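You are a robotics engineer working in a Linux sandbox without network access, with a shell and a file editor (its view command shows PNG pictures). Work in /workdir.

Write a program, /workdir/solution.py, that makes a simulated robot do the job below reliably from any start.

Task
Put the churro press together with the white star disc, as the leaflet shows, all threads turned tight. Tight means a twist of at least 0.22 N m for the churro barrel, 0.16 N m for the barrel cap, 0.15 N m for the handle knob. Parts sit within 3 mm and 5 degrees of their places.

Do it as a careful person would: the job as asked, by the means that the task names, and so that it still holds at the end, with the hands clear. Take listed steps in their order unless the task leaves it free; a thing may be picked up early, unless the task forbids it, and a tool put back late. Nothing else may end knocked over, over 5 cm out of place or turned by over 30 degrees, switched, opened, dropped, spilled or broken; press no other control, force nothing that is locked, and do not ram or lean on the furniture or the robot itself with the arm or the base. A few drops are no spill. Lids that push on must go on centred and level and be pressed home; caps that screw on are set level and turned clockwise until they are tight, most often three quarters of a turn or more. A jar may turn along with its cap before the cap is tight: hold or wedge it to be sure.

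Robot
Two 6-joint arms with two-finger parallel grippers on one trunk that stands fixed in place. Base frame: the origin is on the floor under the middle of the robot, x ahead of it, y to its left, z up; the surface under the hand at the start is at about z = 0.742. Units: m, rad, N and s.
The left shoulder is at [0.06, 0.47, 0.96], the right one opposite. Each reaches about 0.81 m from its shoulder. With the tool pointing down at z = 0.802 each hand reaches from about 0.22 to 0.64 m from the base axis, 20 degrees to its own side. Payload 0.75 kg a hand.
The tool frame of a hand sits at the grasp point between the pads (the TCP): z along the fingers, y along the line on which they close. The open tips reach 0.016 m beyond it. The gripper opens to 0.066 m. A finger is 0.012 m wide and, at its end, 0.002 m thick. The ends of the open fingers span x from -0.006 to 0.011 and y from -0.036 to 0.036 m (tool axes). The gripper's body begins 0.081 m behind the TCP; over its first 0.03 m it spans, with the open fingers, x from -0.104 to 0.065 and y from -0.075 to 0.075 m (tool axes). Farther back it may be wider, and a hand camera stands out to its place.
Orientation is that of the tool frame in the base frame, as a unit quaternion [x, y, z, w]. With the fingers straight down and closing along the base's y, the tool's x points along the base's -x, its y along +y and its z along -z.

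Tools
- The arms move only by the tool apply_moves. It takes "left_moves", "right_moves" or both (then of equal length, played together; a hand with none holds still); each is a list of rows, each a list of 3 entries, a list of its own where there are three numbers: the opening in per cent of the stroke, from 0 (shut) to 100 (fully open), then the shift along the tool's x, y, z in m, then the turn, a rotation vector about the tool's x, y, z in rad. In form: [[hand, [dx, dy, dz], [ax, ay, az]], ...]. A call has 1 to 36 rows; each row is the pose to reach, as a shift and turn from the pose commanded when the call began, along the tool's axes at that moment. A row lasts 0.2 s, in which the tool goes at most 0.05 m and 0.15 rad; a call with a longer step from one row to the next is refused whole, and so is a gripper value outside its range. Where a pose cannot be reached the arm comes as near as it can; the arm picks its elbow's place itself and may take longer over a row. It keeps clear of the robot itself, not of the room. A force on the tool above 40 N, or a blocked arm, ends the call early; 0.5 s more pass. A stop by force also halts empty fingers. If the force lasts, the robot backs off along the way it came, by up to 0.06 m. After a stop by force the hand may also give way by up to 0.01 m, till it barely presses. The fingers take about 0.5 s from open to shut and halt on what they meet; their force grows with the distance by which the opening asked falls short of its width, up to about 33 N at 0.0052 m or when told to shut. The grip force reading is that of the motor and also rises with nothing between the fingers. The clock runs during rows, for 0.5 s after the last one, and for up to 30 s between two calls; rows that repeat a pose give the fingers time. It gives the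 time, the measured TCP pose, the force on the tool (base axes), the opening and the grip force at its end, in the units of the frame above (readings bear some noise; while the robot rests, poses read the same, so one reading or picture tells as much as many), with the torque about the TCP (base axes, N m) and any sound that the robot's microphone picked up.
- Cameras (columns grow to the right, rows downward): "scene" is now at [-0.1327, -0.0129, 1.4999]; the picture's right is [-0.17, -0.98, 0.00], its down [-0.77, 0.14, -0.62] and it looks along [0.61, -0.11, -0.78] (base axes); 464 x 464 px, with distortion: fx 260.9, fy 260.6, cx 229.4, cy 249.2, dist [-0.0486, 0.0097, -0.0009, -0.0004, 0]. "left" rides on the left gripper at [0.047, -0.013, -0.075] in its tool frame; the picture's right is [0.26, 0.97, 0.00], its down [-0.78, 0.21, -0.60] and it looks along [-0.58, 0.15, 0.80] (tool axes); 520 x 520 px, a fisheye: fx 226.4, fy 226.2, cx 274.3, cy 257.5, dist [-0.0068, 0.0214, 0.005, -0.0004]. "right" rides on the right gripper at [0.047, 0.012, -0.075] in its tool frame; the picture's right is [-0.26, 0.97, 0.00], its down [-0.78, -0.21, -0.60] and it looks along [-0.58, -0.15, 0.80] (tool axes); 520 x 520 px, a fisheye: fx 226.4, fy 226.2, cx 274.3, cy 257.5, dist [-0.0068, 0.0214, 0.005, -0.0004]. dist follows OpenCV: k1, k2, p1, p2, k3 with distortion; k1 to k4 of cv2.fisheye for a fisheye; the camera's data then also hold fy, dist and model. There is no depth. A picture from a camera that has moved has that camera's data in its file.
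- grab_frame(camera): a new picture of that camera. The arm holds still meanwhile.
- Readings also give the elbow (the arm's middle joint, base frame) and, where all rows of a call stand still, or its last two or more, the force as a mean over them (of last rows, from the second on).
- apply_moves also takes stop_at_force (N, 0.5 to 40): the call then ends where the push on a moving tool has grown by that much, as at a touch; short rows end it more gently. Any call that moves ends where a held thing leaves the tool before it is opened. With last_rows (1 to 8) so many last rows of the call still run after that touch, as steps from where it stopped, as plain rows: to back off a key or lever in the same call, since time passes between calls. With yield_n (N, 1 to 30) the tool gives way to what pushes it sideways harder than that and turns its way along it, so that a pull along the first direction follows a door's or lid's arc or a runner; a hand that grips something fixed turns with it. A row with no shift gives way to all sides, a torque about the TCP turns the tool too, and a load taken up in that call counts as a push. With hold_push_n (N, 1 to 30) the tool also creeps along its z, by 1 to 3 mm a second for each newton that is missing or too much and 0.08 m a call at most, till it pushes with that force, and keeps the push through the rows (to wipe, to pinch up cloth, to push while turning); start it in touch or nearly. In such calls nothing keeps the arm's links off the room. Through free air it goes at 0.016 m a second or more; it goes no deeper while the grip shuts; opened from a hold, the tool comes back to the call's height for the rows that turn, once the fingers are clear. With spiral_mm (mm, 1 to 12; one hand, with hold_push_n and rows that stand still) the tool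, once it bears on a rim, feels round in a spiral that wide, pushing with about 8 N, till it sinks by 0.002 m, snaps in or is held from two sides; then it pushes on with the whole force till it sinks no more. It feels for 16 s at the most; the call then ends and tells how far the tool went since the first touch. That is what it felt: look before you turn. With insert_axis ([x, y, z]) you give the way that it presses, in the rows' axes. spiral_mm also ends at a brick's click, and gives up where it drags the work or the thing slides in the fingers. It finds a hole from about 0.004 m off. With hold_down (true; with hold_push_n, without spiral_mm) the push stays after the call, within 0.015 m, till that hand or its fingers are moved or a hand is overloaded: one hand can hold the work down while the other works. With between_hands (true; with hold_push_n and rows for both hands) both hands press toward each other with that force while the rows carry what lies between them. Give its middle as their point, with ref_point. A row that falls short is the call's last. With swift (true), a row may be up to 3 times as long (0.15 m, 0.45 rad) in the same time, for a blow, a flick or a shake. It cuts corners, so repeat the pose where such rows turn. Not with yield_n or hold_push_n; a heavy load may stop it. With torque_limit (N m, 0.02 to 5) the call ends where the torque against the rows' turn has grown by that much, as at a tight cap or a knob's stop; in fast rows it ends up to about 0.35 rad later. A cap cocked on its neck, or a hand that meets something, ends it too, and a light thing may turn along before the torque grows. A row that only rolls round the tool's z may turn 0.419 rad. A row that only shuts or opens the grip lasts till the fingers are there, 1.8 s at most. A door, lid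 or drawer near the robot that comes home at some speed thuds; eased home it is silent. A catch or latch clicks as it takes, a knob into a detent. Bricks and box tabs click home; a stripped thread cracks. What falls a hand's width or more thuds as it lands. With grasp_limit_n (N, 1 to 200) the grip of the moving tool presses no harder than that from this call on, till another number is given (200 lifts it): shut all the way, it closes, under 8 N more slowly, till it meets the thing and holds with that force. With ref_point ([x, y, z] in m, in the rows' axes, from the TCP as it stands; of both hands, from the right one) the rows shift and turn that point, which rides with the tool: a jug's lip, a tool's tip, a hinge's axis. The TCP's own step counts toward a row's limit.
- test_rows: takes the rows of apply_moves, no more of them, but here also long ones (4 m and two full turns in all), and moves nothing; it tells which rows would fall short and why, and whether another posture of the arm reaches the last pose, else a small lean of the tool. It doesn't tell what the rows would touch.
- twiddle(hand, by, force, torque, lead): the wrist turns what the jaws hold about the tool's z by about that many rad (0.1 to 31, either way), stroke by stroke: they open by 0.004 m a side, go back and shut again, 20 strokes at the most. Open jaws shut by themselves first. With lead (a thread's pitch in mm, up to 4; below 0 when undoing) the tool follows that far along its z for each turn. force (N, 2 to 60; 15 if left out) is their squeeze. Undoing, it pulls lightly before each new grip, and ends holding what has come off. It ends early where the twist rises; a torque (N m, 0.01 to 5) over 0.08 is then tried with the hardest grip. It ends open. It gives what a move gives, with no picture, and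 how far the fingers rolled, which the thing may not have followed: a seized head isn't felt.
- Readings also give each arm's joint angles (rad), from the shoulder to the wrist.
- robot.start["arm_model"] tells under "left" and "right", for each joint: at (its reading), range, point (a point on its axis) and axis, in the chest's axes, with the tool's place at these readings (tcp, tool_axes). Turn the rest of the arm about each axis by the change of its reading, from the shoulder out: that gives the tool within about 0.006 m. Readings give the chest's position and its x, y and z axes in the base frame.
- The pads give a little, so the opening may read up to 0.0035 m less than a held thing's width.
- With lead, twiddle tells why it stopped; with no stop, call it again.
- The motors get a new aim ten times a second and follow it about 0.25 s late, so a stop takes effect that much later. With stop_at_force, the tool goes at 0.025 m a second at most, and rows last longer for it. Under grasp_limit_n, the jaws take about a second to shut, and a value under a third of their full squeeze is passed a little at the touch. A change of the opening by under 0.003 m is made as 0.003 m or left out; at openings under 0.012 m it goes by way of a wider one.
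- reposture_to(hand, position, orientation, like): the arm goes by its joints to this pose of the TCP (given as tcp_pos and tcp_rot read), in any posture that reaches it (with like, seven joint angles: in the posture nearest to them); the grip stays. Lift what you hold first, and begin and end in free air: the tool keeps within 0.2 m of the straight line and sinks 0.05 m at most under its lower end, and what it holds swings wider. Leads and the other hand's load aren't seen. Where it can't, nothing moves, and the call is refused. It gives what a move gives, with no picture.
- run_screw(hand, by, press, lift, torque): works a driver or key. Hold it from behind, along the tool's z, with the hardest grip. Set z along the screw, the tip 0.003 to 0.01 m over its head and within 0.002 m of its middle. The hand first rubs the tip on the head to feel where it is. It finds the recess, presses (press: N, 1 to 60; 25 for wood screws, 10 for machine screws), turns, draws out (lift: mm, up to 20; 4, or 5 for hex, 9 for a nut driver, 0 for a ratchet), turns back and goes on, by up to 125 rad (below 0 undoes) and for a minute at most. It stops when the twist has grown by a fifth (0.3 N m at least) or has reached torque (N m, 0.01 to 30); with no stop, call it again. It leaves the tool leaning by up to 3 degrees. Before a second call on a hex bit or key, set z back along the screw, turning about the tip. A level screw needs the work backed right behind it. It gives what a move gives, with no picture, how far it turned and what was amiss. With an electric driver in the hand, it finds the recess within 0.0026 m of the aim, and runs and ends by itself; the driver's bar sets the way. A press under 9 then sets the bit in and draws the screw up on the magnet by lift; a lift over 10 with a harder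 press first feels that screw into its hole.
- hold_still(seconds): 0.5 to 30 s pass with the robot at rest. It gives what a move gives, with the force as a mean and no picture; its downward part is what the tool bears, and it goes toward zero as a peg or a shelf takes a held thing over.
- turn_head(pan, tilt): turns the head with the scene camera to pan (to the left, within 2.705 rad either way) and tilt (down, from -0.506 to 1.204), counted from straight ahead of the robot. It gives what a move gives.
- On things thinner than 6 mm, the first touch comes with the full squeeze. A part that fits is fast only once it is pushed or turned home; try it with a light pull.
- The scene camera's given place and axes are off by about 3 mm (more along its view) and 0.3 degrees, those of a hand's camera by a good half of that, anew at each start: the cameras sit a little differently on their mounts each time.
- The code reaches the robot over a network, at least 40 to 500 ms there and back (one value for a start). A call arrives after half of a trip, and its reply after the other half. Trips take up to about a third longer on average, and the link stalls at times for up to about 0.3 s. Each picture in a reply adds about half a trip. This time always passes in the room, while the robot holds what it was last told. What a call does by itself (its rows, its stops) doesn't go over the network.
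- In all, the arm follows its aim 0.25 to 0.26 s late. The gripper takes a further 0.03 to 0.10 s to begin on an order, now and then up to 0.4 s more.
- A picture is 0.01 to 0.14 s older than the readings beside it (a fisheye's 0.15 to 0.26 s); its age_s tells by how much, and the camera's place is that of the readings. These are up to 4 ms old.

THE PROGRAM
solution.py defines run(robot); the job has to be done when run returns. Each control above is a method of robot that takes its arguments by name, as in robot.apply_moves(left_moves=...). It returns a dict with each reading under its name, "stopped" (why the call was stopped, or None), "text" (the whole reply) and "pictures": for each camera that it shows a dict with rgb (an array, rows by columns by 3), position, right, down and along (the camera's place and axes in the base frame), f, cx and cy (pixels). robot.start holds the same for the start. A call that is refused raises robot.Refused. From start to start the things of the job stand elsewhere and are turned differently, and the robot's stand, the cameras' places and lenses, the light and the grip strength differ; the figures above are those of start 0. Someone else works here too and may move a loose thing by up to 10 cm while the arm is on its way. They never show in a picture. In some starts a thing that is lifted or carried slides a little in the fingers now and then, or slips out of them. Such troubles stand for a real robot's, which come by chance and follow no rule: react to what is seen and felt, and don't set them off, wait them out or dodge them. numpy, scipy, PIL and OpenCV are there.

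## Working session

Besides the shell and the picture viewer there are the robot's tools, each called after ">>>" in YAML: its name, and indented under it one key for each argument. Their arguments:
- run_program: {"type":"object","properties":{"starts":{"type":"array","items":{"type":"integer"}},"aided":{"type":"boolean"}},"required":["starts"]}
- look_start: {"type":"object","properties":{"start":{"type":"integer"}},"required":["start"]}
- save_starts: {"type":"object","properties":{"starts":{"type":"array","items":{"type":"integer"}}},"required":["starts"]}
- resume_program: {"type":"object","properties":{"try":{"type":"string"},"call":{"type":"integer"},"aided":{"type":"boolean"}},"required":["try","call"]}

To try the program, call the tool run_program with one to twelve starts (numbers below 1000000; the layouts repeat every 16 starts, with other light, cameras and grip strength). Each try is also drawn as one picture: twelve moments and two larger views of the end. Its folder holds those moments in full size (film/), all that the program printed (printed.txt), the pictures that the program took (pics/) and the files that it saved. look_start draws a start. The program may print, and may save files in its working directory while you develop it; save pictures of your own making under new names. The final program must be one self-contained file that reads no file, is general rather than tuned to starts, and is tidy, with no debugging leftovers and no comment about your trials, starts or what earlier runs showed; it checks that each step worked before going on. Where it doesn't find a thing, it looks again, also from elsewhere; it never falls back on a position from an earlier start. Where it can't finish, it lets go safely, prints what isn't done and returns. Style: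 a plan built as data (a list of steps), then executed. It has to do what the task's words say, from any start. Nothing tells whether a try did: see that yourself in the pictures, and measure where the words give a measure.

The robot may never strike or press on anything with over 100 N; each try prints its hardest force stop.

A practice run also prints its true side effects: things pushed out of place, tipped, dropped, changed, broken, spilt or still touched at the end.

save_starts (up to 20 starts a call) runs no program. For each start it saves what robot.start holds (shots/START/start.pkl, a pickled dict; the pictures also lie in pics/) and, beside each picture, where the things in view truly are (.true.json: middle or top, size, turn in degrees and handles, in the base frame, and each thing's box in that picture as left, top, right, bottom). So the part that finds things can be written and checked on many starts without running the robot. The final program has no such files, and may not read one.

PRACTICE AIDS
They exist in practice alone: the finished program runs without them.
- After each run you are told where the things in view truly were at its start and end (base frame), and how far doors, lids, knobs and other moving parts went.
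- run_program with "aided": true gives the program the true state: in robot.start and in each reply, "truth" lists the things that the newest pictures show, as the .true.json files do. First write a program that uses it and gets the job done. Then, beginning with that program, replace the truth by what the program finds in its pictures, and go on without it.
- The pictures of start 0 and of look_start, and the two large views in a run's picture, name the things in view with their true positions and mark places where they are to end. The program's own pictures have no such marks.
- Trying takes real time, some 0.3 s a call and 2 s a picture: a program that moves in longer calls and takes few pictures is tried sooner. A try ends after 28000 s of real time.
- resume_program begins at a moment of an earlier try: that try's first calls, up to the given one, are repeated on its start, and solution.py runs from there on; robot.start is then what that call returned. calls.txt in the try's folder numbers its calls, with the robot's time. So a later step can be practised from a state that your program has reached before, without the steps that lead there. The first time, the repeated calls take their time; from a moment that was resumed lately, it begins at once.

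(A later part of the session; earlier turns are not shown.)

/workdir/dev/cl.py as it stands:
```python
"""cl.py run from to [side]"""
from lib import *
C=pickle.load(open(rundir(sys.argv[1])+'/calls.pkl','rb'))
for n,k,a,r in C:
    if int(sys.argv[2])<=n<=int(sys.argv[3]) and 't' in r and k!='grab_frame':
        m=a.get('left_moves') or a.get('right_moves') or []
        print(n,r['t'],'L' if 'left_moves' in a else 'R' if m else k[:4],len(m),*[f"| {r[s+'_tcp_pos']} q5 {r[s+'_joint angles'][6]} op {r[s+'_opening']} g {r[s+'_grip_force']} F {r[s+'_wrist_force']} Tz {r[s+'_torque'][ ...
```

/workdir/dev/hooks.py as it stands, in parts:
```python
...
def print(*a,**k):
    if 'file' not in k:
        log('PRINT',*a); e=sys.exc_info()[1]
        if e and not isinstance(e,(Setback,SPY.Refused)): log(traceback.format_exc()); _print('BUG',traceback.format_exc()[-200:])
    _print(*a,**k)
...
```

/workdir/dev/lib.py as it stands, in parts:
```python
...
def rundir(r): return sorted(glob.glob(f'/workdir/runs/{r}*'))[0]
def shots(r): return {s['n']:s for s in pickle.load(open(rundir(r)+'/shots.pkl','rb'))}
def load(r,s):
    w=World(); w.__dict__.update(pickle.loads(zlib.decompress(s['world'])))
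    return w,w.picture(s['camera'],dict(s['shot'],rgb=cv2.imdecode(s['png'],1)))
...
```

>>> run_program:
  starts: [60,72,73,74,75,76,77,78,79,80,81,82]
  aided: true

```text
start 60: the program ran to its end; ended at 1378 s after 671 calls; force stops 0; side effects: none; picture: runs/048_start60/film.png
truly, at the start (base frame, m): churro press foot middle [0.561, -0.087, 0.766], turned -169.0 degrees; star disc middle [0.451, 0.121, 0.769], turned 88.0 degrees; sealing ring middle [0.366, 0.125, 0.768], turned 88.0 degrees; plunger middle [0.481, -0.318, 0.834], turned -7.0 degrees; cross handle middle [0.299, -0.149, 0.755], turned 112.0 degrees; churro barrel middle [0.586, -0.212, 0.775], turned 88.0 degrees; barrel cap middle [0.43, -0.132, 0.758], turned -154.0 degrees; handle knob middle [0.404, -0.057, 0.757], turned -132.0 degrees; disc board middle [0.451, 0.121, 0.757], turned -92.0 degrees; ribbon disc middle [0.536, 0.118, 0.769], turned 88.0 degrees; clamp bar middle [0.503, 0.248, 0.755], turned -87.0 degrees; hoof yoke middle [0.509, 0.323, 0.784], turned -87.0 degrees; wooden post middle [0.338, 0.42, 0.762], turned -87.0 degrees
truly, at the end (base frame, m): churro press foot middle [0.301, -0.019, 0.766], turned -8.0 degrees; cross handle middle [0.3, -0.019, 0.933], turned -141.0 degrees; churro barrel middle [0.301, -0.019, 0.836], turned 82.0 degrees; barrel cap middle [0.301, -0.019, 0.897], turned -135.0 degrees; handle knob middle [0.3, -0.019, 0.95], turned -35.0 degrees; wooden post middle [0.338, 0.42, 0.762], turned -87.0 degrees; wooden brace middle [0.322, 0.62, 0.757], turned -87.0 degrees; glide ring middle [0.325, 0.718, 0.752], turned 93.0 degrees; ham stand board middle [0.494, 0.573, 0.772], turned -87.0 degrees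; hoof yoke middle [0.509, 0.323, 0.784], turned -87.0 degrees
truly, parts that move: brown pizza box inner wall turns from 90 (shut) to 0 (open) degrees: 0 at the start, 0 to 0 on the way, 0 at the end; brown pizza box wall top turns from 90 (shut) to 0 (open) degrees: -0 at the start, -0 to -0 on the way, -0 at the end
put_on barrel: the fingers missed the barrel
done 13 calls 670

start 72: the program ran to its end; ended at 1083 s after 628 calls; force stops 0; side effects: none; picture: runs/048_start72/film.png
truly, at the start (base frame, m): churro press foot middle [0.35, -0.151, 0.752], turned 35.0 degrees; star disc middle [0.409, 0.214, 0.755], turned 100.0 degrees; sealing ring middle [0.325, 0.199, 0.754], turned 100.0 degrees; plunger middle [0.412, 0.092, 0.82], turned 81.0 degrees; cross handle middle [0.517, -0.086, 0.741], turned 161.0 degrees; churro barrel middle [0.504, 0.07, 0.761], turned -19.0 degrees; barrel cap middle [0.299, 0.08, 0.744], turned 175.0 degrees; handle knob middle [0.245, -0.155, 0.743], turned 70.0 degrees; disc board middle [0.409, 0.214, 0.743], turned -80.0 degrees; ribbon disc middle [0.492, 0.229, 0.755], turned 100.0 degrees; clamp bar middle [0.483, 0.328, 0.741], turned -90.0 degrees; hoof yoke middle [0.493, 0.403, 0.77], turned -90.0 degrees
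truly, at the end (base frame, m): churro press foot middle [0.33, -0.07, 0.752], turned 36.0 degrees; plunger middle [0.329, -0.071, 0.848], turned 53.0 degrees; cross handle middle [0.329, -0.071, 0.919], turned 52.0 degrees; churro barrel middle [0.33, -0.07, 0.822], turned 178.0 degrees; barrel cap middle [0.33, -0.07, 0.883], turned -1.0 degrees; handle knob middle [0.329, -0.071, 0.936], turned -142.0 degrees; wooden post middle [0.328, 0.51, 0.748], turned -90.0 degrees; wooden brace middle [0.324, 0.71, 0.743], turned -90.0 degrees; brown pizza box right front ear middle [0.432, -0.667, 0.735], turned to -0.0 degrees (shut 90.0, open 0.0); hoof yoke middle [0.493, 0.403, 0.77], turned -90.0 degrees; ham stand board middle [0.493, 0.653, 0.758], turned -90.0 degrees
truly, parts that move: brown pizza box right front ear turns from 90 (shut) to 0 (open) degrees: -0 at the start, -0 to -0 on the way, -0 at the end; brown pizza box inner wall turns from 90 (shut) to 0 (open) degrees: 0 at the start, 0 to 0 on the way, 0 at the end; brown pizza box wall top turns from 90 (shut) to 0 (open) degrees: -0 at the start, -0 to -0 on the way, -0 at the end; brown pizza box front wall turns from 90 (shut) to 0 (open) degrees: -0 at the start, -0 to -0 on the way, -0 at the end
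done 13 calls 627

start 73: the program ran to its end; ended at 1468 s after 698 calls; force stops 0; side effects: none; picture: runs/048_start73/film.png
truly, at the start (base frame, m): churro press foot middle [0.505, -0.173, 0.758], turned 138.0 degrees; star disc middle [0.512, 0.157, 0.761], turned 84.0 degrees; sealing ring middle [0.427, 0.166, 0.76], turned 84.0 degrees; plunger middle [0.631, -0.064, 0.826], turned -82.0 degrees; cross handle middle [0.377, -0.019, 0.747], turned -93.0 degrees; churro barrel middle [0.613, 0.029, 0.767], turned 8.0 degrees; barrel cap middle [0.642, -0.147, 0.75], turned -47.0 degrees; handle knob middle [0.424, 0.07, 0.75], turned -3.0 degrees; disc board middle [0.512, 0.157, 0.749], turned -96.0 degrees; ribbon disc middle [0.596, 0.149, 0.761], turned 84.0 degrees
truly, at the end (base frame, m): churro press foot middle [0.34, -0.151, 0.758], turned 125.0 degrees; plunger middle [0.34, -0.151, 0.855], turned 7.0 degrees; cross handle middle [0.34, -0.151, 0.926], turned -81.0 degrees; churro barrel middle [0.34, -0.151, 0.828], turned -75.0 degrees; barrel cap middle [0.34, -0.151, 0.889], turned -158.0 degrees; handle knob middle [0.34, -0.151, 0.942], turned -85.0 degrees; wooden post middle [0.408, 0.557, 0.754], turned -91.0 degrees; wooden brace middle [0.406, 0.757, 0.749], turned -91.0 degrees; brown pizza box right front ear middle [0.496, -0.622, 0.742], turned to -0.0 degrees (shut 90.0, open 0.0)
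truly, parts that move: brown pizza box right front ear turns from 90 (shut) to 0 (open) degrees: -0 at the start, -0 to -0 on the way, -0 at the end; brown pizza box inner wall turns from 90 (shut) to 0 (open) degrees: 0 at the start, 0 to 0 on the way, 0 at the end; brown pizza box wall top turns from 90 (shut) to 0 (open) degrees: -0 at the start, -0 to -0 on the way, -0 at the end; brown pizza box front wall turns from 90 (shut) to 0 (open) degrees: -0 at the start, -0 to -0 on the way, -0 at the end
site foot: the foot is not where it should be
done 13 calls 697

start 74: the program ran to its end; ended at 1280 s after 658 calls; force stops 0; side effects: none; picture: runs/048_start74/film.png
truly, at the start (base frame, m): churro press foot middle [0.56, -0.146, 0.751], turned 153.0 degrees; star disc middle [0.434, 0.237, 0.754], turned 99.0 degrees; sealing ring middle [0.35, 0.223, 0.753], turned 99.0 degrees; plunger middle [0.464, -0.04, 0.82], turned 71.0 degrees; cross handle middle [0.55, 0.094, 0.741], turned 174.0 degrees; churro barrel middle [0.716, -0.144, 0.76], turned 104.0 degrees; barrel cap middle [0.316, -0.171, 0.743], turned -176.0 degrees; handle knob middle [0.442, -0.164, 0.743], turned 123.0 degrees; disc board middle [0.434, 0.237, 0.742], turned -81.0 degrees; ribbon disc middle [0.518, 0.251, 0.754], turned 99.0 degrees
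truly, at the end (base frame, m): churro press foot middle [0.329, -0.067, 0.751], turned -133.0 degrees; plunger middle [0.329, -0.067, 0.848], turned 136.0 degrees; cross handle middle [0.329, -0.067, 0.919], turned -131.0 degrees; churro barrel middle [0.329, -0.067, 0.821], turned -47.0 degrees; barrel cap middle [0.329, -0.067, 0.883], turned 1.0 degrees; handle knob middle [0.329, -0.067, 0.935], turned 131.0 degrees; wooden post middle [0.387, 0.547, 0.747], turned -91.0 degrees; wooden brace middle [0.386, 0.747, 0.742], turned -91.0 degrees; brown pizza box right front ear middle [0.474, -0.633, 0.735], turned to -0.0 degrees (shut 90.0, open 0.0); hoof yoke middle [0.551, 0.437, 0.769], turned -91.0 degrees
truly, parts that move: brown pizza box right front ear turns from 90 (shut) to 0 (open) degrees: -0 at the start, -0 to -0 on the way, -0 at the end; brown pizza box inner wall turns from 90 (shut) to 0 (open) degrees: 0 at the start, 0 to 0 on the way, 0 at the end; brown pizza box wall top turns from 90 (shut) to 0 (open) degrees: -0 at the start, -0 to -0 on the way, -0 at the end; brown pizza box front wall turns from 90 (shut) to 0 (open) degrees: -0 at the start, -0 to -0 on the way, -0 at the end
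done 13 calls 657

start 75: the program ran to its end; ended at 957 s after 580 calls; force stops 0; side effects: none; picture: runs/048_start75/film.png
truly, at the start (base frame, m): churro press foot middle [0.443, -0.013, 0.75], turned -117.0 degrees; star disc middle [0.462, 0.118, 0.753], turned 88.0 degrees; sealing ring middle [0.377, 0.121, 0.752], turned 88.0 degrees; plunger middle [0.291, -0.167, 0.819], turned -5.0 degrees; cross handle middle [0.412, -0.118, 0.74], turned -162.0 degrees; churro barrel middle [0.532, -0.231, 0.759], turned -37.0 degrees; barrel cap middle [0.397, -0.302, 0.742], turned 64.0 degrees; handle knob middle [0.565, -0.006, 0.742], turned 108.0 degrees; disc board middle [0.462, 0.118, 0.741], turned -92.0 degrees; ribbon disc middle [0.547, 0.116, 0.753], turned 88.0 degrees; clamp bar middle [0.473, 0.285, 0.739], turned -87.0 degrees; hoof yoke middle [0.479, 0.36, 0.768], turned -87.0 degrees; leaflet middle [0.734, 0.09, 0.865], turned -83.0 degrees
truly, at the end (base frame, m): churro press foot middle [0.308, -0.042, 0.75], turned -140.0 degrees; plunger middle [0.308, -0.043, 0.847], turned 36.0 degrees; cross handle middle [0.308, -0.042, 0.918], turned -141.0 degrees; churro barrel middle [0.308, -0.042, 0.82], turned -57.0 degrees; barrel cap middle [0.308, -0.042, 0.882], turned 88.0 degrees; handle knob middle [0.308, -0.043, 0.935], turned -145.0 degrees; wooden post middle [0.308, 0.458, 0.746], turned -87.0 degrees; wooden brace middle [0.293, 0.657, 0.741], turned -87.0 degrees; ham stand board middle [0.465, 0.61, 0.757], turned -87.0 degrees; glide ring middle [0.297, 0.756, 0.737], turned 93.0 degrees; hoof yoke middle [0.479, 0.36, 0.768], turned -87.0 degrees
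truly, parts that move: brown pizza box inner wall turns from 90 (shut) to 0 (open) degrees: 0 at the start, 0 to 0 on the way, 0 at the end; brown pizza box right front ear turns from 90 (shut) to 0 (open) degrees: -0 at the start, -0 to -0 on the way, -0 at the end; brown pizza box wall top turns from 90 (shut) to 0 (open) degrees: -0 at the start, -0 to -0 on the way, -0 at the end
done 13 calls 579

start 76: the program ran to its end; ended at 1330 s after 642 calls; force stops 1, the hardest at 40 N; side effects: none; picture: runs/048_start76/film.png
truly, at the start (base frame, m): churro press foot middle [0.5, 0.11, 0.753], turned -169.0 degrees; star disc middle [0.39, 0.318, 0.756], turned 88.0 degrees; sealing ring middle [0.305, 0.322, 0.755], turned 88.0 degrees; plunger middle [0.42, -0.121, 0.822], turned -7.0 degrees; cross handle middle [0.237, 0.048, 0.743], turned 112.0 degrees; churro barrel middle [0.525, -0.015, 0.762], turned 88.0 degrees; barrel cap middle [0.368, 0.065, 0.745], turned -154.0 degrees; handle knob middle [0.342, 0.139, 0.745], turned -132.0 degrees; disc board middle [0.39, 0.318, 0.744], turned -92.0 degrees; ribbon disc middle [0.474, 0.315, 0.756], turned 88.0 degrees; clamp bar middle [0.442, 0.445, 0.742], turned -87.0 degrees; leaflet middle [0.711, 0.144, 0.868], turned -86.0 degrees; hoof yoke middle [0.447, 0.52, 0.771], turned -87.0 degrees
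truly, at the end (base frame, m): churro press foot middle [0.314, -0.061, 0.753], turned 177.0 degrees; plunger middle [0.314, -0.061, 0.85], turned 38.0 degrees; cross handle middle [0.214, 0.038, 0.743], turned 108.0 degrees; churro barrel middle [0.314, -0.061, 0.823], turned 69.0 degrees; barrel cap middle [0.314, -0.061, 0.885], turned -76.0 degrees; handle knob middle [0.342, 0.139, 0.745], turned -132.0 degrees; wooden post middle [0.276, 0.617, 0.749], turned -87.0 degrees; hoof yoke middle [0.447, 0.52, 0.771], turned -87.0 degrees; clamp bar middle [0.442, 0.445, 0.742], turned -87.0 degrees; brown pizza box right front ear middle [0.449, -0.553, 0.737], turned to -0.0 degrees (shut 90.0, open 0.0); disc board middle [0.388, 0.316, 0.744], turned -91.0 degrees; brown pizza box right side middle [0.456, -0.67, 0.737], turned to 0.0 degrees (shut 90.0, open 0.0); ribbon disc middle [0.473, 0.314, 0.756], turned 89.0 degrees; wooden brace middle [0.26, 0.817, 0.744], turned -87.0 degrees
truly, parts that move: brown pizza box right front ear turns from 90 (shut) to 0 (open) degrees: -0 at the start, -0 to -0 on the way, -0 at the end; brown pizza box right side turns from 90 (shut) to 0 (open) degrees: 0 at the start, 0 to 0 on the way, 0 at the end; brown pizza box inner wall turns from 90 (shut) to 0 (open) degrees: 0 at the start, 0 to 0 on the way, 0 at the end; brown pizza box wall top turns from 90 (shut) to 0 (open) degrees: -0 at the start, -0 to -0 on the way, -0 at the end; brown pizza box front wall turns from 90 (shut) to 0 (open) degrees: -0 at the start, -0 to -0 on the way, -0 at the end
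site foot: the fingers missed the handle
site foot: the left arm fell short: stopped in row 1 (left hand): the force on the tool passed its limit at 40 N (the readings are from after the stop); the commanded pose is now the measured one
put_on handle: the fingers missed the handle
put_on handle: no hand can take the handle as it lies
put_on handle: no hand can take the handle as it lies
put_on handle: no hand can take the handle as it lies
done 10 calls 641

start 77: the program ran to its end; ended at 1332 s after 730 calls; force stops 0; side effects: none; picture: runs/048_start77/film.png
truly, at the start (base frame, m): churro press foot middle [0.467, -0.002, 0.755], turned -7.0 degrees; star disc middle [0.537, 0.139, 0.758], turned 106.0 degrees; sealing ring middle [0.455, 0.115, 0.757], turned 106.0 degrees; plunger middle [0.603, -0.18, 0.823], turned -19.0 degrees; cross handle middle [0.378, -0.005, 0.744], turned 87.0 degrees; churro barrel middle [0.624, 0.007, 0.763], turned -21.0 degrees; barrel cap middle [0.422, -0.149, 0.747], turned -67.0 degrees; handle knob middle [0.403, 0.245, 0.746], turned -29.0 degrees; disc board middle [0.537, 0.139, 0.746], turned -74.0 degrees; ribbon disc middle [0.619, 0.162, 0.758], turned 106.0 degrees; clamp bar middle [0.536, 0.359, 0.744], turned -85.0 degrees; hoof yoke middle [0.54, 0.435, 0.773], turned -85.0 degrees
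truly, at the end (base frame, m): churro press foot middle [0.354, -0.057, 0.755], turned 42.0 degrees; cross handle middle [0.354, -0.057, 0.922], turned 48.0 degrees; churro barrel middle [0.354, -0.057, 0.825], turned 165.0 degrees; barrel cap middle [0.354, -0.057, 0.886], turned 88.0 degrees; handle knob middle [0.354, -0.057, 0.939], turned -105.0 degrees; wooden post middle [0.366, 0.527, 0.751], turned -85.0 degrees; wooden brace middle [0.344, 0.726, 0.746], turned -85.0 degrees; hoof yoke middle [0.54, 0.435, 0.773], turned -85.0 degrees
truly, parts that move: brown pizza box inner wall turns from 90 (shut) to 0 (open) degrees: 0 at the start, 0 to 0 on the way, 0 at the end; brown pizza box right front ear turns from 90 (shut) to 0 (open) degrees: -0 at the start, -0 to -0 on the way, -0 at the end; brown pizza box wall top turns from 90 (shut) to 0 (open) degrees: -0 at the start, -0 to -0 on the way, -0 at the end
site foot: the foot is not where it should be
done 13 calls 729

start 78: the program ran to its end; ended at 1153 s after 647 calls; force stops 0; side effects: none; picture: runs/048_start78/film.png
truly, at the start (base frame, m): churro press foot middle [0.455, -0.005, 0.766], turned 98.0 degrees; star disc middle [0.49, 0.184, 0.769], turned 95.0 degrees; sealing ring middle [0.406, 0.176, 0.768], turned 95.0 degrees; plunger middle [0.504, -0.264, 0.834], turned -20.0 degrees; cross handle middle [0.326, -0.024, 0.755], turned 7.0 degrees; churro barrel middle [0.431, -0.139, 0.775], turned -83.0 degrees; barrel cap middle [0.624, -0.206, 0.758], turned -160.0 degrees; handle knob middle [0.469, 0.09, 0.757], turned 139.0 degrees; disc board middle [0.49, 0.184, 0.757], turned -85.0 degrees; ribbon disc middle [0.575, 0.192, 0.769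], turned 95.0 degrees; clamp bar middle [0.519, 0.32, 0.755], turned -88.0 degrees; hoof yoke middle [0.527, 0.395, 0.784], turned -88.0 degrees
truly, at the end (base frame, m): churro press foot middle [0.339, -0.076, 0.766], turned 89.0 degrees; cross handle middle [0.34, -0.075, 0.933], turned 50.0 degrees; churro barrel middle [0.339, -0.076, 0.836], turned -131.0 degrees; barrel cap middle [0.339, -0.076, 0.897], turned -127.0 degrees; handle knob middle [0.34, -0.076, 0.95], turned -168.0 degrees; wooden post middle [0.359, 0.497, 0.762], turned -88.0 degrees; wooden brace middle [0.349, 0.697, 0.757], turned -88.0 degrees; hoof yoke middle [0.527, 0.395, 0.784], turned -88.0 degrees; ham stand board middle [0.52, 0.645, 0.772], turned -88.0 degrees; brown pizza box right front ear middle [0.497, -0.677, 0.749], turned to -0.0 degrees (shut 90.0, open 0.0); glide ring middle [0.355, 0.795, 0.752], turned 92.0 degrees
truly, parts that move: brown pizza box right front ear turns from 90 (shut) to 0 (open) degrees: -0 at the start, -0 to -0 on the way, -0 at the end; brown pizza box inner wall turns from 90 (shut) to 0 (open) degrees: 0 at the start, 0 to 0 on the way, 0 at the end; brown pizza box wall top turns from 90 (shut) to 0 (open) degrees: -0 at the start, -0 to -0 on the way, -0 at the end; brown pizza box front wall turns from 90 (shut) to 0 (open) degrees: -0 at the start, -0 to -0 on the way, -0 at the end
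done 13 calls 646

start 79: the program ran to its end; ended at 1153 s after 650 calls; force stops 0; side effects: none; picture: runs/048_start79/film.png
truly, at the start (base frame, m): churro press foot middle [0.515, 0.191, 0.753], turned -177.0 degrees; star disc middle [0.485, 0.309, 0.756], turned 110.0 degrees; sealing ring middle [0.405, 0.28, 0.755], turned 110.0 degrees; plunger middle [0.485, -0.152, 0.821], turned 79.0 degrees; cross handle middle [0.532, -0.038, 0.742], turned -99.0 degrees; churro barrel middle [0.361, 0.049, 0.762], turned 74.0 degrees; barrel cap middle [0.404, -0.073, 0.745], turned 147.0 degrees; handle knob middle [0.51, 0.094, 0.745], turned 4.0 degrees; disc board middle [0.485, 0.309, 0.744], turned -70.0 degrees; ribbon disc middle [0.565, 0.337, 0.756], turned 110.0 degrees; clamp bar middle [0.473, 0.442, 0.742], turned -83.0 degrees; hoof yoke middle [0.474, 0.518, 0.771], turned -83.0 degrees
truly, at the end (base frame, m): churro press foot middle [0.338, -0.073, 0.753], turned 160.0 degrees; plunger middle [0.338, -0.072, 0.849], turned 134.0 degrees; cross handle middle [0.338, -0.072, 0.92], turned -130.0 degrees; churro barrel middle [0.338, -0.073, 0.823], turned 140.0 degrees; barrel cap middle [0.338, -0.073, 0.885], turned 81.0 degrees; handle knob middle [0.338, -0.072, 0.937], turned -97.0 degrees; wooden post middle [0.297, 0.604, 0.749], turned -83.0 degrees; hoof yoke middle [0.474, 0.518, 0.771], turned -83.0 degrees; clamp bar middle [0.473, 0.442, 0.742], turned -83.0 degrees; wooden brace middle [0.269, 0.802, 0.744], turned -83.0 degrees
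truly, parts that move: brown pizza box right front ear turns from 90 (shut) to 0 (open) degrees: -0 at the start, -0 to -0 on the way, -0 at the end; brown pizza box inner wall turns from 90 (shut) to 0 (open) degrees: 0 at the start, 0 to 0 on the way, 0 at the end; brown pizza box wall top turns from 90 (shut) to 0 (open) degrees: -0 at the start, -0 to -0 on the way, -0 at the end; brown pizza box front wall turns from 90 (shut) to 0 (open) degrees: -0 at the start, -0 to -0 on the way, -0 at the end
done 13 calls 649

start 80: the program ran to its end; ended at 948 s after 439 calls; force stops 0; side effects: churro ring on the floor; churro star on the floor; churro seal on the floor; churro barrel on the floor; picture: runs/048_start80/film.png
truly, at the start (base frame, m): churro press foot middle [0.528, -0.17, 0.756], turned 139.0 degrees; star disc middle [0.365, 0.168, 0.759], turned 88.0 degrees; sealing ring middle [0.28, 0.172, 0.758], turned 88.0 degrees; plunger middle [0.347, -0.031, 0.824], turned 10.0 degrees; cross handle middle [0.436, 0.038, 0.745], turned 152.0 degrees; churro barrel middle [0.66, -0.284, 0.765], turned 114.0 degrees; barrel cap middle [0.354, -0.18, 0.748], turned 12.0 degrees; handle knob middle [0.433, -0.165, 0.748], turned -68.0 degrees; disc board middle [0.365, 0.168, 0.747], turned -92.0 degrees; ribbon disc middle [0.45, 0.165, 0.759], turned 88.0 degrees; clamp bar middle [0.496, 0.287, 0.745], turned -92.0 degrees; hoof yoke middle [0.508, 0.362, 0.774], turned -92.0 degrees
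truly, at the end (base frame, m): churro press foot middle [0.228, -0.573, 0.032], turned 139.0 degrees; plunger middle [0.279, -0.131, 0.824], turned 12.0 degrees; cross handle middle [0.436, 0.038, 0.745], turned 152.0 degrees; churro barrel middle [0.18, -0.623, 0.027], turned -42.0 degrees; barrel cap middle [0.354, -0.18, 0.748], turned 12.0 degrees; handle knob middle [0.433, -0.165, 0.748], turned -68.0 degrees; wooden post middle [0.347, 0.475, 0.752], turned -92.0 degrees; wooden brace middle [0.35, 0.675, 0.747], turned -92.0 degrees; brown pizza box right front ear middle [0.41, -0.706, 0.74], turned to -0.0 degrees (shut 90.0, open 0.0); ham stand board middle [0.517, 0.612, 0.763], turned -92.0 degrees; hoof yoke middle [0.508, 0.362, 0.774], turned -92.0 degrees; glide ring middle [0.363, 0.772, 0.743], turned 88.0 degrees
truly, parts that move: brown pizza box right front ear turns from 90 (shut) to 0 (open) degrees: -0 at the start, -0 to -0 on the way, -0 at the end; brown pizza box inner wall turns from 90 (shut) to 0 (open) degrees: 0 at the start, 0 to 0 on the way, 0 at the end
put_on plunger: the plunger does not come into line with the barrel
put_on plunger: not to be found: star disc, ring, foot
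put_on plunger: not to be found: star disc, ring, foot
put_on plunger: not to be found: star disc, ring, foot
done 6 calls 438

start 81: the program ran to its end; ended at 1713 s after 771 calls; force stops 0; side effects: none; picture: runs/048_start81/film.png
truly, at the start (base frame, m): churro press foot middle [0.586, -0.044, 0.767], turned -85.0 degrees; star disc middle [0.412, 0.283, 0.77], turned 76.0 degrees; sealing ring middle [0.33, 0.303, 0.769], turned 76.0 degrees; plunger middle [0.474, -0.045, 0.835], turned 49.0 degrees; cross handle middle [0.366, -0.054, 0.756], turned -50.0 degrees; churro barrel middle [0.548, 0.058, 0.775], turned -178.0 degrees; barrel cap middle [0.394, 0.126, 0.759], turned -55.0 degrees; handle knob middle [0.532, 0.151, 0.758], turned -9.0 degrees; disc board middle [0.412, 0.283, 0.758], turned -104.0 degrees; ribbon disc middle [0.495, 0.262, 0.77], turned 76.0 degrees; clamp bar middle [0.519, 0.388, 0.756], turned -90.0 degrees; hoof yoke middle [0.529, 0.463, 0.785], turned -90.0 degrees
truly, at the end (base frame, m): churro press foot middle [0.334, -0.078, 0.767], turned 161.0 degrees; plunger middle [0.334, -0.078, 0.863], turned 94.0 degrees; cross handle middle [0.334, -0.077, 0.934], turned -81.0 degrees; churro barrel middle [0.334, -0.078, 0.837], turned 80.0 degrees; barrel cap middle [0.334, -0.078, 0.898], turned -179.0 degrees; handle knob middle [0.334, -0.078, 0.951], turned 122.0 degrees; wooden post middle [0.365, 0.57, 0.763], turned -90.0 degrees; brown pizza box right front ear middle [0.466, -0.608, 0.75], turned to -0.0 degrees (shut 90.0, open 0.0); wooden brace middle [0.361, 0.77, 0.758], turned -90.0 degrees; hoof yoke middle [0.529, 0.463, 0.785], turned -90.0 degrees; disc board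 middle [0.413, 0.286, 0.758], turned -105.0 degrees; clamp bar middle [0.519, 0.388, 0.756], turned -90.0 degrees; brown pizza box right side middle [0.466, -0.725, 0.75], turned to 0.0 degrees (shut 90.0, open 0.0)
truly, parts that move: brown pizza box right front ear turns from 90 (shut) to 0 (open) degrees: -0 at the start, -0 to -0 on the way, -0 at the end; brown pizza box right side turns from 90 (shut) to 0 (open) degrees: 0 at the start, 0 to 0 on the way, 0 at the end; brown pizza box inner wall turns from 90 (shut) to 0 (open) degrees: 0 at the start, 0 to 0 on the way, 0 at the end; brown pizza box wall top turns from 90 (shut) to 0 (open) degrees: -0 at the start, -0 to -0 on the way, -0 at the end
put_on barrel: the left arm fell short: stopped in row 8 (left hand): the held thing left the tool; the commanded pose is now the measured one
put_on barrel: the left arm fell short: stopped in row 6 (left hand): the held thing left the tool; the commanded pose is now the measured one
done 13 calls 770

start 82: the program ran to its end; ended at 674 s after 307 calls; force stops 0; side effects: none; picture: runs/048_start82/film.png
truly, at the start (base frame, m): churro press foot middle [0.464, 0.131, 0.75], turned 174.0 degrees; star disc middle [0.393, 0.275, 0.753], turned 92.0 degrees; sealing ring middle [0.308, 0.271, 0.752], turned 92.0 degrees; plunger middle [0.356, 0.097, 0.818], turned -86.0 degrees; cross handle middle [0.555, -0.039, 0.739], turned -176.0 degrees; churro barrel middle [0.334, -0.097, 0.758], turned 70.0 degrees; barrel cap middle [0.597, 0.122, 0.742], turned -77.0 degrees; handle knob middle [0.445, 0.388, 0.741], turned 168.0 degrees; ribbon disc middle [0.478, 0.279, 0.753], turned 92.0 degrees; disc board middle [0.393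, 0.275, 0.741], turned -88.0 degrees; clamp bar middle [0.48, 0.455, 0.739], turned -83.0 degrees; hoof yoke middle [0.481, 0.53, 0.768], turned -83.0 degrees; leaflet middle [0.785, 0.24, 0.864], turned -79.0 degrees; wooden post middle [0.305, 0.617, 0.746], turned -83.0 degrees
truly, at the end (base frame, m): churro press foot middle [0.341, -0.071, 0.75], turned 154.0 degrees; star disc middle [0.476, 0.08, 0.735], turned 169.0 degrees; sealing ring middle [0.308, 0.271, 0.752], turned 92.0 degrees; plunger middle [0.525, -0.115, 0.818], turned -116.0 degrees; cross handle middle [0.555, -0.039, 0.739], turned -176.0 degrees; churro barrel middle [0.311, 0.055, 0.792], turned -105.0 degrees; barrel cap middle [0.449, -0.007, 0.742], turned -137.0 degrees; handle knob middle [0.448, -0.134, 0.741], turned 102.0 degrees; wooden post middle [0.305, 0.617, 0.746], turned -83.0 degrees; hoof yoke middle [0.481, 0.53, 0.768], turned -83.0 degrees; clamp bar middle [0.48, 0.455, 0.739], turned -83.0 degrees; disc board middle [0.393, 0.275, 0.741], turned -88.0 degrees; wooden brace middle [0.277, 0.815, 0.741], turned -83.0 degrees
truly, parts that move: brown pizza box inner wall turns from 90 (shut) to 0 (open) degrees: 0 at the start, 0 to 0 on the way, 0 at the end; brown pizza box wall top turns from 90 (shut) to 0 (open) degrees: -0 at the start, -0 to -0 on the way, -0 at the end; brown pizza box right front ear turns from 90 (shut) to 0 (open) degrees: -0 at the start, -0 to -0 on the way, -0 at the end
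drop_in star disc: the star disc is not where it should be
drop_in star disc: the star disc is not where it should be
drop_in star disc: the star disc is not where it should be
drop_in star disc: the star disc is not where it should be
done 1 calls 306
```

```bash
cd /workdir; X='boar|ribb|star|ring|hand|knob|cap' W=200 ./lg 048_start80 | awk '/STEP 6/{p=1} p' | grep -v twist | head -32
```

```text
247 STEP 6 put_on plunger t None real 745
248 see s foot:0.86[-3 -3 1] plun:0.74[-1 -3 1] barr:0.78[-3 -3 -0] 
248 PICK plunger r -0.26 0.137
255 see r foot:1.00[-3 -2 1] plun:0.77[-2 -3 1] 
257 see r foot:1.00[-3 -2 1] plun:0.78[-2 -2 1] 
261 see r foot:1.00[-3 -2 1] plun:0.83[-3 -3 2] 
261 = 0.0108 plunger [0.497, -0.055, 0.857] yaw 10.0 tilt 0
264 see r foot:0.87[-1 -3 1] plun:0.80[-3 -3 15] barr:0.84[-1 -4 -1]
264 LINE_UP plunger barrel
266 see r foot:0.83[0 -2 -1] plun:0.84[-4 -4 15] barr:0.75[-2 -4 -3]
274 see r foot:0.82[-3 -3 1] plun:0.84[-3 -3 16] barr:0.77[-3 -3 -1]
287 see r foot:0.83[-5 -4 1] plun:0.78[-4 -3 16] barr:0.82[-4 -4 -1]
291 see r foot:0.85[-3 -3 1] plun:0.83[-3 -3 16] barr:0.79[-3 -3 -1]
293 see r foot:0.85[-5 -3 -0] plun:0.82[-3 -3 16] barr:0.81[-4 -4 -2]
296 see r foot:0.83[-4 -3 1] plun:0.83[-3 -3 16] barr:0.84[-4 -4 -1]
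305 see r foot:0.83[-4 -3 1] plun:0.83[-4 -3 17] barr:0.83[-4 -3 -1]
307 PRINT put_on plunger: the plunger does not come into line with the barrel
307 RECOVER
311 SURVEY
312 > apply_moves heard: thud
346 PRINT put_on plunger: not to be found: star disc, ring, foot
346 RECOVER
350 SURVEY
383 PRINT put_on plunger: not to be found: star disc, ring, foot
383 RECOVER
387 SURVEY
422 PRINT put_on plunger: not to be found: star disc, ring, foot
426 SET_DOWN plunger [ 0.28 -0.14 0.74]
429 see r plun:0.78[-1 -4 2] barr:0.71[488 807 737] 
436 see r plun:0.79[-0 -3 -1] barr:0.64[487 807 737] 
438 PRINT done 6 calls 438
439 END foot [0.228, -0.573, 0.032] yaw 139.0 tilt 94
```

```bash
cd /workdir/dev; cat see.py; python see.py 048_start80 261:plun 264:plun 266:plun 305:plun; python cl.py 048_start80 262 313 right | awk 'NR<5||NR>32' | cut -c1-130; cat > t_.py <<'E'
from lib import *
S=pickle.load(open(rundir('048_start80')+'/shots.pkl','rb'))
for s in S:
    if 260<s['n']<320: print(s['n'],s['camera'],*[(s['truth'][k]['centre'],s['truth'][k]['tilt']) for k in ('plunger','churro barrel')])
E
python t_.py
```

```text
"""see.py run n[:part] ... : overlay after learning (part: zoom on it, raw beside it)"""
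from lib import *
r=sys.argv[1]; S=shots(r); ims=[]
for a in sys.argv[2:]:
    n,_,part=a.partition(':'); w,p=load(r,S[int(n)]); res=w.learn(p,None,os.environ.get("S","").split()); print(n,p.camera,{k:round(v,2) for k,v in res.items()})
    if part:
        part=[k for k in KINDS if k.startswith(part)][0]; u=p.project(carry(w.pose(part),KINDS[part].shape.hull)); c=(u.min(0)+u.max(0))/2; h=np.clip((u.max(0)-u.min(0)).max()*.7,35,250); Z=int(np.clip(round(200/h),1,7)); k=200
        c=np.clip((c*Z).astype(int),k,p.clear.shape[0]*Z-k)
        for im in (overlay(w,p,Z),): ims.append(im[c[1]-k:c[1]+k,c[0]-k:c[0]+k])
    else: ims.append(overlay(w,p,2)[:800,60:1040])
sheet(ims,min(len(ims),4 if part else 2))
261 right {'board': 0.99, 'ribbon disc': 0.8, 'foot': 1.0, 'handle': 0.65, 'plunger': 0.83, 'knob': 0.76}
264 right {'board': 0.96, 'ribbon disc': 0.58, 'foot': 0.87, 'cap': 0.89, 'handle': 0.91, 'plunger': 0.81, 'barrel': 0.69, 'knob': 0.96}
266 right {'board': 0.96, 'ribbon disc': 0.76, 'foot': 0.82, 'cap': 0.82, 'handle': 0.96, 'plunger': 0.84, 'barrel': 0.77, 'knob': 0.94}
305 right {'board': 0.95, 'ribbon disc': 0.8, 'foot': 0.84, 'cap': 0.86, 'handle': 0.93, 'plunger': 0.8, 'barrel': 0.75, 'knob': 0.95}
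262 533.7 R 16 | [0.3407 -0.0715 1.0585] q5 0.093 op 0.0108 g 32.8 F [-0.1 -1.0 -1.7] Tz 0.02
263 534.6 repo 0 | [0.3406 -0.0715 1.0585] q5 0.093 op 0.0108 g 32.6 F [0.2 -1.2 -2.0] Tz 0.01
265 538.1 R 9 | [0.3406 -0.0709 1.0476] q5 0.091 op 0.0108 g 33.0 F [-0.5 0.3 3.3] Tz -0.05
267 540.4 R 6 | [0.3423 -0.0692 1.0416] q5 0.093 op 0.0108 g 32.7 F [-0.6 0.8 -0.4] Tz -0.01
301 586.9 R 4 | [0.3516 -0.0658 1.0394] q5 0.084 op 0.0108 g 33.2 F [0.3 -0.7 -1.5] Tz 0.04
302 588.4 R 4 | [0.3535 -0.066 1.0395] q5 0.08 op 0.0108 g 32.6 F [1.5 1.4 -0.7] Tz -0.04
303 590.0 R 4 | [0.3533 -0.0664 1.0394] q5 0.086 op 0.0108 g 32.9 F [-0.8 -1.2 0.2] Tz 0.05
304 591.5 R 4 | [0.3539 -0.067 1.0394] q5 0.068 op 0.0108 g 33.1 F [-0.1 0.6 -0.8] Tz 0.0
306 593.4 R 4 | [0.3541 -0.0646 1.0395] q5 0.075 op 0.0108 g 32.8 F [0.4 1.0 -1.8] Tz 0.02
307 594.9 R 4 | [0.3545 -0.0652 1.0395] q5 0.082 op 0.0108 g 32.7 F [1.2 -0.1 -1.7] Tz 0.03
308 595.8 R 1 | [0.3545 -0.0655 1.0394] q5 0.086 op 0.0108 g 33.1 F [-1.4 -1.1 -2.2] Tz -0.03
309 597.3 R 4 | [0.3545 -0.0655 1.0394] q5 0.086 op 0.0108 g 32.9 F [-1.4 -1.0 -2.0] Tz 0.02
310 599.6 R 8 | [0.3528 -0.0667 1.0613] q5 0.08 op 0.0108 g 32.6 F [-2.4 -3.4 -4.6] Tz 0.0
311 600.5 L 1 | [0.3528 -0.0667 1.0613] q5 0.08 op 0.0108 g 33.2 F [-2.9 -3.0 -4.5] Tz 0.01
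312 607.5 R 30 | [0.2505 -0.5192 1.0793] q5 -0.253 op 0.0108 g 32.5 F [2.3 -0.5 -0.2] Tz 0.01
313 608.4 repo 0 | [0.2506 -0.5193 1.0793] q5 -0.253 op 0.0108 g 33.6 F [0.7 -0.9 -0.3] Tz 0.02
261 right ([0.497, -0.055, 0.857], 0) ([0.343, -0.073, 0.826], 0)
264 right ([0.342, -0.076, 0.98], 1) ([0.343, -0.073, 0.826], 0)
266 right ([0.346, -0.072, 0.969], 3) ([0.346, -0.071, 0.828], 3)
274 right ([0.347, -0.072, 0.961], 1) ([0.349, -0.071, 0.826], 0)
287 right ([0.349, -0.071, 0.961], 3) ([0.353, -0.068, 0.826], 0)
291 right ([0.351, -0.07, 0.961], 2) ([0.353, -0.069, 0.826], 0)
293 right ([0.353, -0.069, 0.961], 2) ([0.356, -0.068, 0.827], 0)
296 right ([0.355, -0.068, 0.961], 2) ([0.358, -0.067, 0.826], 0)
305 right ([0.358, -0.068, 0.96], 2) ([0.36, -0.066, 0.826], 0)
315 scene ([0.223, -0.525, 1.008], 20) ([0.18, -0.623, 0.027], 94)
318 left ([0.223, -0.525, 1.008], 20) ([0.18, -0.623, 0.027], 94)
```

View /workdir/dev/v.png

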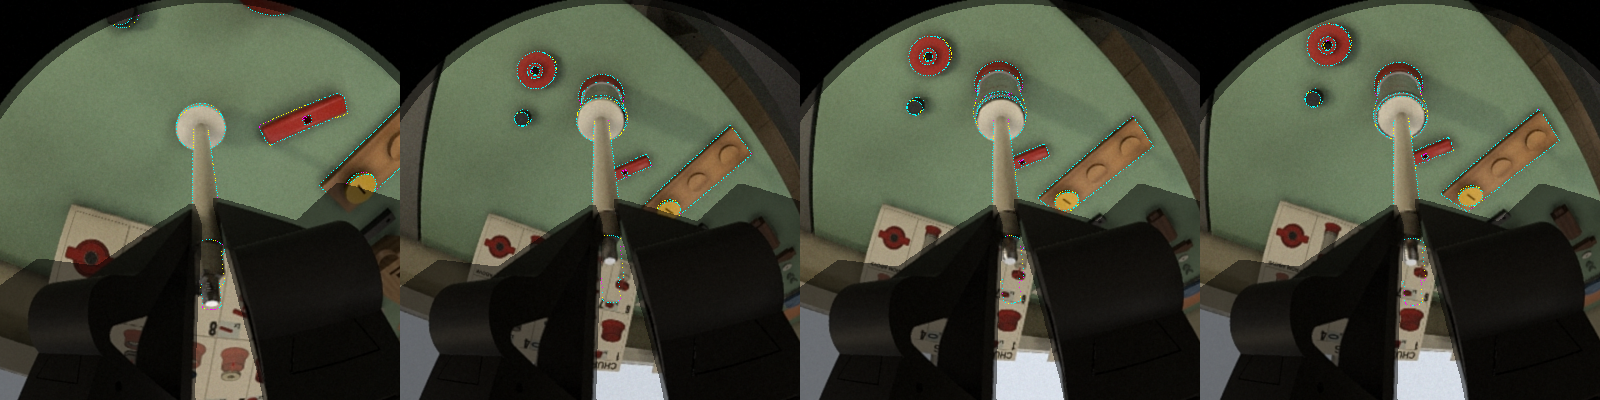

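```bash
cd /workdir/dev; cat lib.py | head -60; sed -n 1,140p ../src/c_vision.py
```

```text
import glob,pickle,json,sys,os,time
os.environ['OMP_NUM_THREADS']='1'; os.environ['OPENBLAS_NUM_THREADS']='1'
for f in sorted(glob.glob('/workdir/src/*.py')): exec(compile(open(f).read(),f,'exec'))
np.set_printoptions(suppress=True,linewidth=200,precision=3)
from cam import sheet
TN={'board':'disc board','ribbon disc':'ribbon disc','star disc':'star disc','ring':'sealing ring','foot':'churro press foot','barrel':'churro barrel','plunger':'plunger','cap':'barrel cap','handle':'cross handle','knob':'handle knob'}
def overlay(w,pic,S=2):
    im=cv2.resize(pic.shot['rgb'],None,fx=S,fy=S,interpolation=cv2.INTER_CUBIC); im[cv2.resize(pic.clear,None,fx=S,fy=S)<.5]//=2
    poses={n:w.pose(n) for n in w.bearer if n not in w.missing}
    for n in poses:
        o=w.outline(pic,n,poses)
        if len(o.points)<1: continue
        st=np.array([((pic.project(o.points+1e-5*ax)-o.pixels)*o.normals).sum(1) for ax in np.eye(3)]).T/1e-5; bl=np.hypot(1,KINDS[n].rough*norm(st))
        offs,found=pic.edges(o.pixels,o.normals,o.paints,o.plain,1.9*bl)
        for u,p,ok,f in zip(o.pixels,o.plain,found&(abs(offs)<bl),found): cv2.circle(im,tuple(((u+.5)*S-.5).round().astype(int)),0 if S<2 else 1 if S<5 else 2,(0,255,255) if ok else (255,255,0) if f else (255,0,255),-1)
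    return im
def truth(s):
    T={}
    for c in ['scene','left','right']:
        for t in json.load(open(f'/workdir/shots/{s}/pics/000_{c}.true.json'))['things']: T[t['name']]=t
    return T
def errs(w,T): return {n:((carry(w.pose(n),KINDS[n].shape.middle)-T[TN[n]]['centre'])*1e3).round(1).tolist() for n in w.bearer if TN[n] in T}
def setstate(w,st):
    for s in SIDES: w.joints[s]=np.delete(st[s+'_joint angles'],2); w.opening[s]=st[s+'_opening']
def tpose(n,t,floor):
    k=KINDS[n]; yaw=t['yaw']*DEG
    if n=='board': yaw+=np.pi/2
    R=turn('z',yaw)@turn('y',t['tilt']*DEG); return shift(*t['centre'])@R@shift(*-k.shape.middle)
def tworld(s):
    w=World(); w.read(pickle.load(open(f'/workdir/shots/{s}/start.pkl','rb'))); T=truth(s); h=T['disc board']['foot_top_z'][0]; w.state[0]=h-TABLE_HEIGHT
    for n in KINDS:
        if TN[n] in T: w.lay(n,tpose(n,T[TN[n]],h),.001)
    w.bare=GRID[(GRID[...,0]>.22)&(GRID[...,0]<.62)&(GRID[...,1]>-.3)&(GRID[...,1]<.3)]
    return w
import zlib
def rundir(r): return sorted(glob.glob(f'/workdir/runs/{r}*'))[0]
def shots(r): return {s['n']:s for s in pickle.load(open(rundir(r)+'/shots.pkl','rb'))}
def load(r,s):
    w=World(); w.__dict__.update(pickle.loads(zlib.decompress(s['world'])))
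    return w,w.picture(s['camera'],dict(s['shot'],rgb=cv2.imdecode(s['png'],1)))
def log(*a): print(*a)
U=np.array([1e3]*3+[1/DEG]*3)
class Fake:
    def __getattr__(s,k): raise AttributeError(k)
def marked(r,m):
    a,b,c=pickle.loads(zlib.decompress(pickle.load(open(rundir(r)+'/marks.pkl','rb'))[m][1])); w=World(); w.__dict__.update(b); return w
# ---------------------------------------------------------------- seeing

TABLE_HEIGHT = 0.742
TABLE_COLOUR = np.array([120.0, 155.0, 125.0])
SEEN = 0.42  # the share of an outline that has to lie on edges
CELL = 4 * MM
GRID = np.stack(np.meshgrid(np.arange(0.14, 0.95, CELL), np.arange(-0.6, 0.7, CELL), indexing="ij"), -1)
MOUNTS = {"left": nudged(np.eye(4), [0.04714, -0.01387, -0.07633, -0.54384, -0.41833, 1.26447]),
          "right": nudged(np.eye(4), [0.04647, 0.01221, -0.07487, -0.44804, -0.58298, 1.76])}
PADS = np.array([0, 0, 10 * MM])  # where a held part is pinched, in the tool frame
# A finger's outline as its camera sees it (tool axes, y counted from the pad). The first three edges are exact.
FINGER = MM * np.array([(-25.9, 6.87, -51.26), (-1.65, -0.03, 15.88), (8.3, 0.4, 17.27), (17.4, 22.15, -30.07),
                        (31, 27, -42), (34, 28, -56), (30, 28, -74), (-38, 7, -74)])


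def plane(height):
    return np.dstack([GRID, np.full(GRID.shape[:2], height)])


def sample(image, pixels, smooth=cv2.INTER_LINEAR):
    """The image's values at an array of pixels, 0 outside it."""
    if not pixels.size:
        return np.zeros(pixels.shape[:-1] + image.shape[2:], image.dtype)
    spots = pixels.astype(np.float32).reshape(len(pixels), -1, 2)
    return cv2.remap(image, spots, None, smooth).reshape(pixels.shape[:-1] + image.shape[2:])


class Picture:
    """One frame of a camera, with the place it was taken from and a map for each colour."""

    def __init__(self, camera, shot, eye, readings):
        self.camera, self.shot, self.eye, self.readings = camera, shot, eye, readings
        self.clear = np.ones(shot["rgb"].shape[:2], np.float32)
        self.rgb = self.maps = None

    def project(self, points, eye=None):
        x, y, z = np.moveaxis(carry(inverse(self.eye if eye is None else eye), points), -1, 0)
        k = self.shot["dist"]
        if self.shot["model"] == "fisheye":
            off = np.hypot(x, y) + 1e-12
            angle = np.arctan2(off, z)
            scale = angle * np.polyval([*k[3::-1], 1], angle ** 2) / off
            u, v = x * scale, y * scale
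        else:
            x, y = np.clip([x, y] / np.maximum(z, 1e-3), -3, 3)
            square = x * x + y * y
            scale = np.polyval([k[4], k[1], k[0], 1], square)
            u = x * scale + 2 * k[2] * x * y + k[3] * (square + 2 * x * x)
            v = y * scale + 2 * k[3] * x * y + k[2] * (square + 2 * y * y)
        return np.stack([self.shot["cx"] + self.shot["f"] * u, self.shot["cy"] + self.shot["fy"] * v], -1)

    def mask_hand(self, tool, opening):
        """Marks what the camera's own hand and the rim of its lens hide."""
        clear = np.zeros(self.clear.shape, np.uint8)
        cv2.circle(clear, (round(self.shot["cx"]), round(self.shot["cy"])), round(1.14 * self.shot["f"]), 1, -1)
        rail = MM * np.array([(22, -200, -70), (22, 200, -70), (22, 200, -120), (22, -200, -120)])
        for corners in [(FINGER + (0, opening / 2, 0)) * (1, way, 1) for way in (1, -1)] + [rail]:
            line = np.linspace(corners, np.roll(corners, -1, 0), 30, axis=1).reshape(-1, 3)
            cv2.fillPoly(clear, [self.project(carry(tool, line)).round().astype(np.int32)], 0)
        self.clear = cv2.erode(clear, np.ones((7, 7), np.uint8), borderValue=0).astype(np.float32)

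    def shows(self, points):
        return sample(self.clear, self.project(points)) > 0.99

    def develop(self, table_colour):
        """Balances the colours on the table's green and sorts them."""
        self.rgb = (self.shot["rgb"] * (TABLE_COLOUR / table_colour)).astype(np.float32)
        smooth = cv2.GaussianBlur(self.rgb, (0, 0), 0.6) + 4
        red, green, blue = np.moveaxis(smooth, -1, 0)
        total = red + green + blue
        warm, sallow, light = (red - green) / total, (green - blue) / total, total / TABLE_COLOUR.sum()
        grey = ramp(warm, -0.065, -0.02) * ramp(warm + sallow, 0.17, 0.1) * ramp(warm + sallow, -0.12, -0.06)
        table = ramp(warm, -0.025, -0.06) * ramp(sallow, -0.03, 0.01)
        near = [cv2.dilate(image, np.ones((5, 5), np.uint8)) for image in (table, ramp(warm, 0.03, 0.06))]
        grey *= ramp(warm, 0.045, 0.025) * (1 - near[0] * near[1])  # not where a warm colour blurs into the green
        maps = {"red": ramp(warm - 1.5 * abs(sallow), 0.02, 0.14),
                "blue": ramp(warm + sallow, 0, -0.15),
                "yellow": ramp(sallow - 0.5 * warm, 0.11, 0.19),
                "white": grey * ramp(light, 0.55, 0.85),
                "steel": grey,
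                "dark": np.max([ramp(light, 0.75, 0.45) * ramp(abs(warm - 0.003), 0.09, 0.045),
                                ramp(light, 0.5, 0.38) * ramp(abs(red - green), 40, 25),
                                grey * ramp(light, 1.2, 0.95)], axis=0),
                "wood": ramp(warm, 0, 0.06) * ramp(sallow, 0.03, 0.07) * ramp(sallow, 0.28, 0.2),
                "green": table,
                "other": 1 - table,
                "glare": ramp(light, 1.15, 1.45) * (1 - table)}
        self.maps = {colour: image.astype(np.float32) for colour, image in maps.items()}

    def tint(self, paints, pixels):
        """How much each row of pixels has the colour given for that row."""
        values = np.zeros(pixels.shape[:-1])
        for paint in set(paints):
            values[paints == paint] = sample(self.maps[COLOURS[paint]], pixels[paints == paint])
        return values

    def outward(self, points, runs, sides):
        """The pixels of edge points and the edges' outward normals in the picture."""
        pixels = self.project(points)
        normals = unit(self.project(points + 1e-4 * runs) - pixels)[:, ::-1] * (1, -1)
        way = np.sign(((self.project(points + 1e-4 * sides) - pixels) * normals).sum(1))
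        return pixels, normals * way[:, None]

    def edges(self, pixels, normals, paints, plain, spans):
        """How far along each normal the best edge lies, and whether there is one within its span.

        An edge has to lead out of the given colour, unless it is marked plain: then any step will do."""
        steps = np.arange(-np.ceil(spans.max()) - 3, np.ceil(spans.max()) + 3.1, 0.5)
        lines = pixels[:, None] + steps[:, None] * normals[:, None]
        beside = (normals[:, ::-1] * (1, -1))[:, None]
        colours = sum(sample(self.rgb, lines + k * beside, cv2.INTER_CUBIC) for k in (-1, 0, 1)) / 3
        sharp = 2 * norm(ndimage.gaussian_filter1d(colours, 1.2, axis=1, order=1))
        tint = self.tint(paints, lines)
        glossy = np.maximum(tint, 0.65 * sample(self.maps["glare"], lines))
        leaves = np.where(plain[:, None], 1, np.maximum(*(np.roll(t, 4, 1) - np.roll(t, -4, 1) for t in (tint, glossy))))
        mirrors = (paints == COLOURS.index("steel")) & (spans < 4)
        leaves[mirrors] = 0.45 + 0.3 * leaves[mirrors]
        peaks = (sharp >= np.roll(sharp, 1, 1)) & (sharp > np.roll(sharp, -1, 1)) & (sharp > 5)
        within = (abs(steps) <= spans[:, None]) & (sample(self.clear, lines) > 0.99)
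        merit = (peaks & within) * ramp(leaves, 0.3, 0.7) * np.minimum(sharp, 40)
        merit *= np.exp(-0.7 * (steps / spans[:, None]) ** 2)
        rows, best = np.arange(len(pixels)), merit.argmax(1)
        before, peak, after = (sharp[rows, np.clip(best + k, 0, len(steps) - 1)] for k in (-1, 0, 1))
        between = np.clip(0.5 * (before - after) / np.minimum(before - 2 * peak + after, -1e-6), -1, 1)
        return steps[best] + 0.5 * between, merit[rows, best] > 0


@dataclass
class Outline:
    """The edge points of one thing that a picture should show."""
    points: np.ndarray
    pixels: np.ndarray
    normals: np.ndarray
    paints: np.ndarray
    plain: np.ndarray           # which of them have their own colour behind them
    motion: np.ndarray = None   # how their pixels move with the filter's state
    blur: np.ndarray = None     # how many pixels from its edge each may lie


class World:
```

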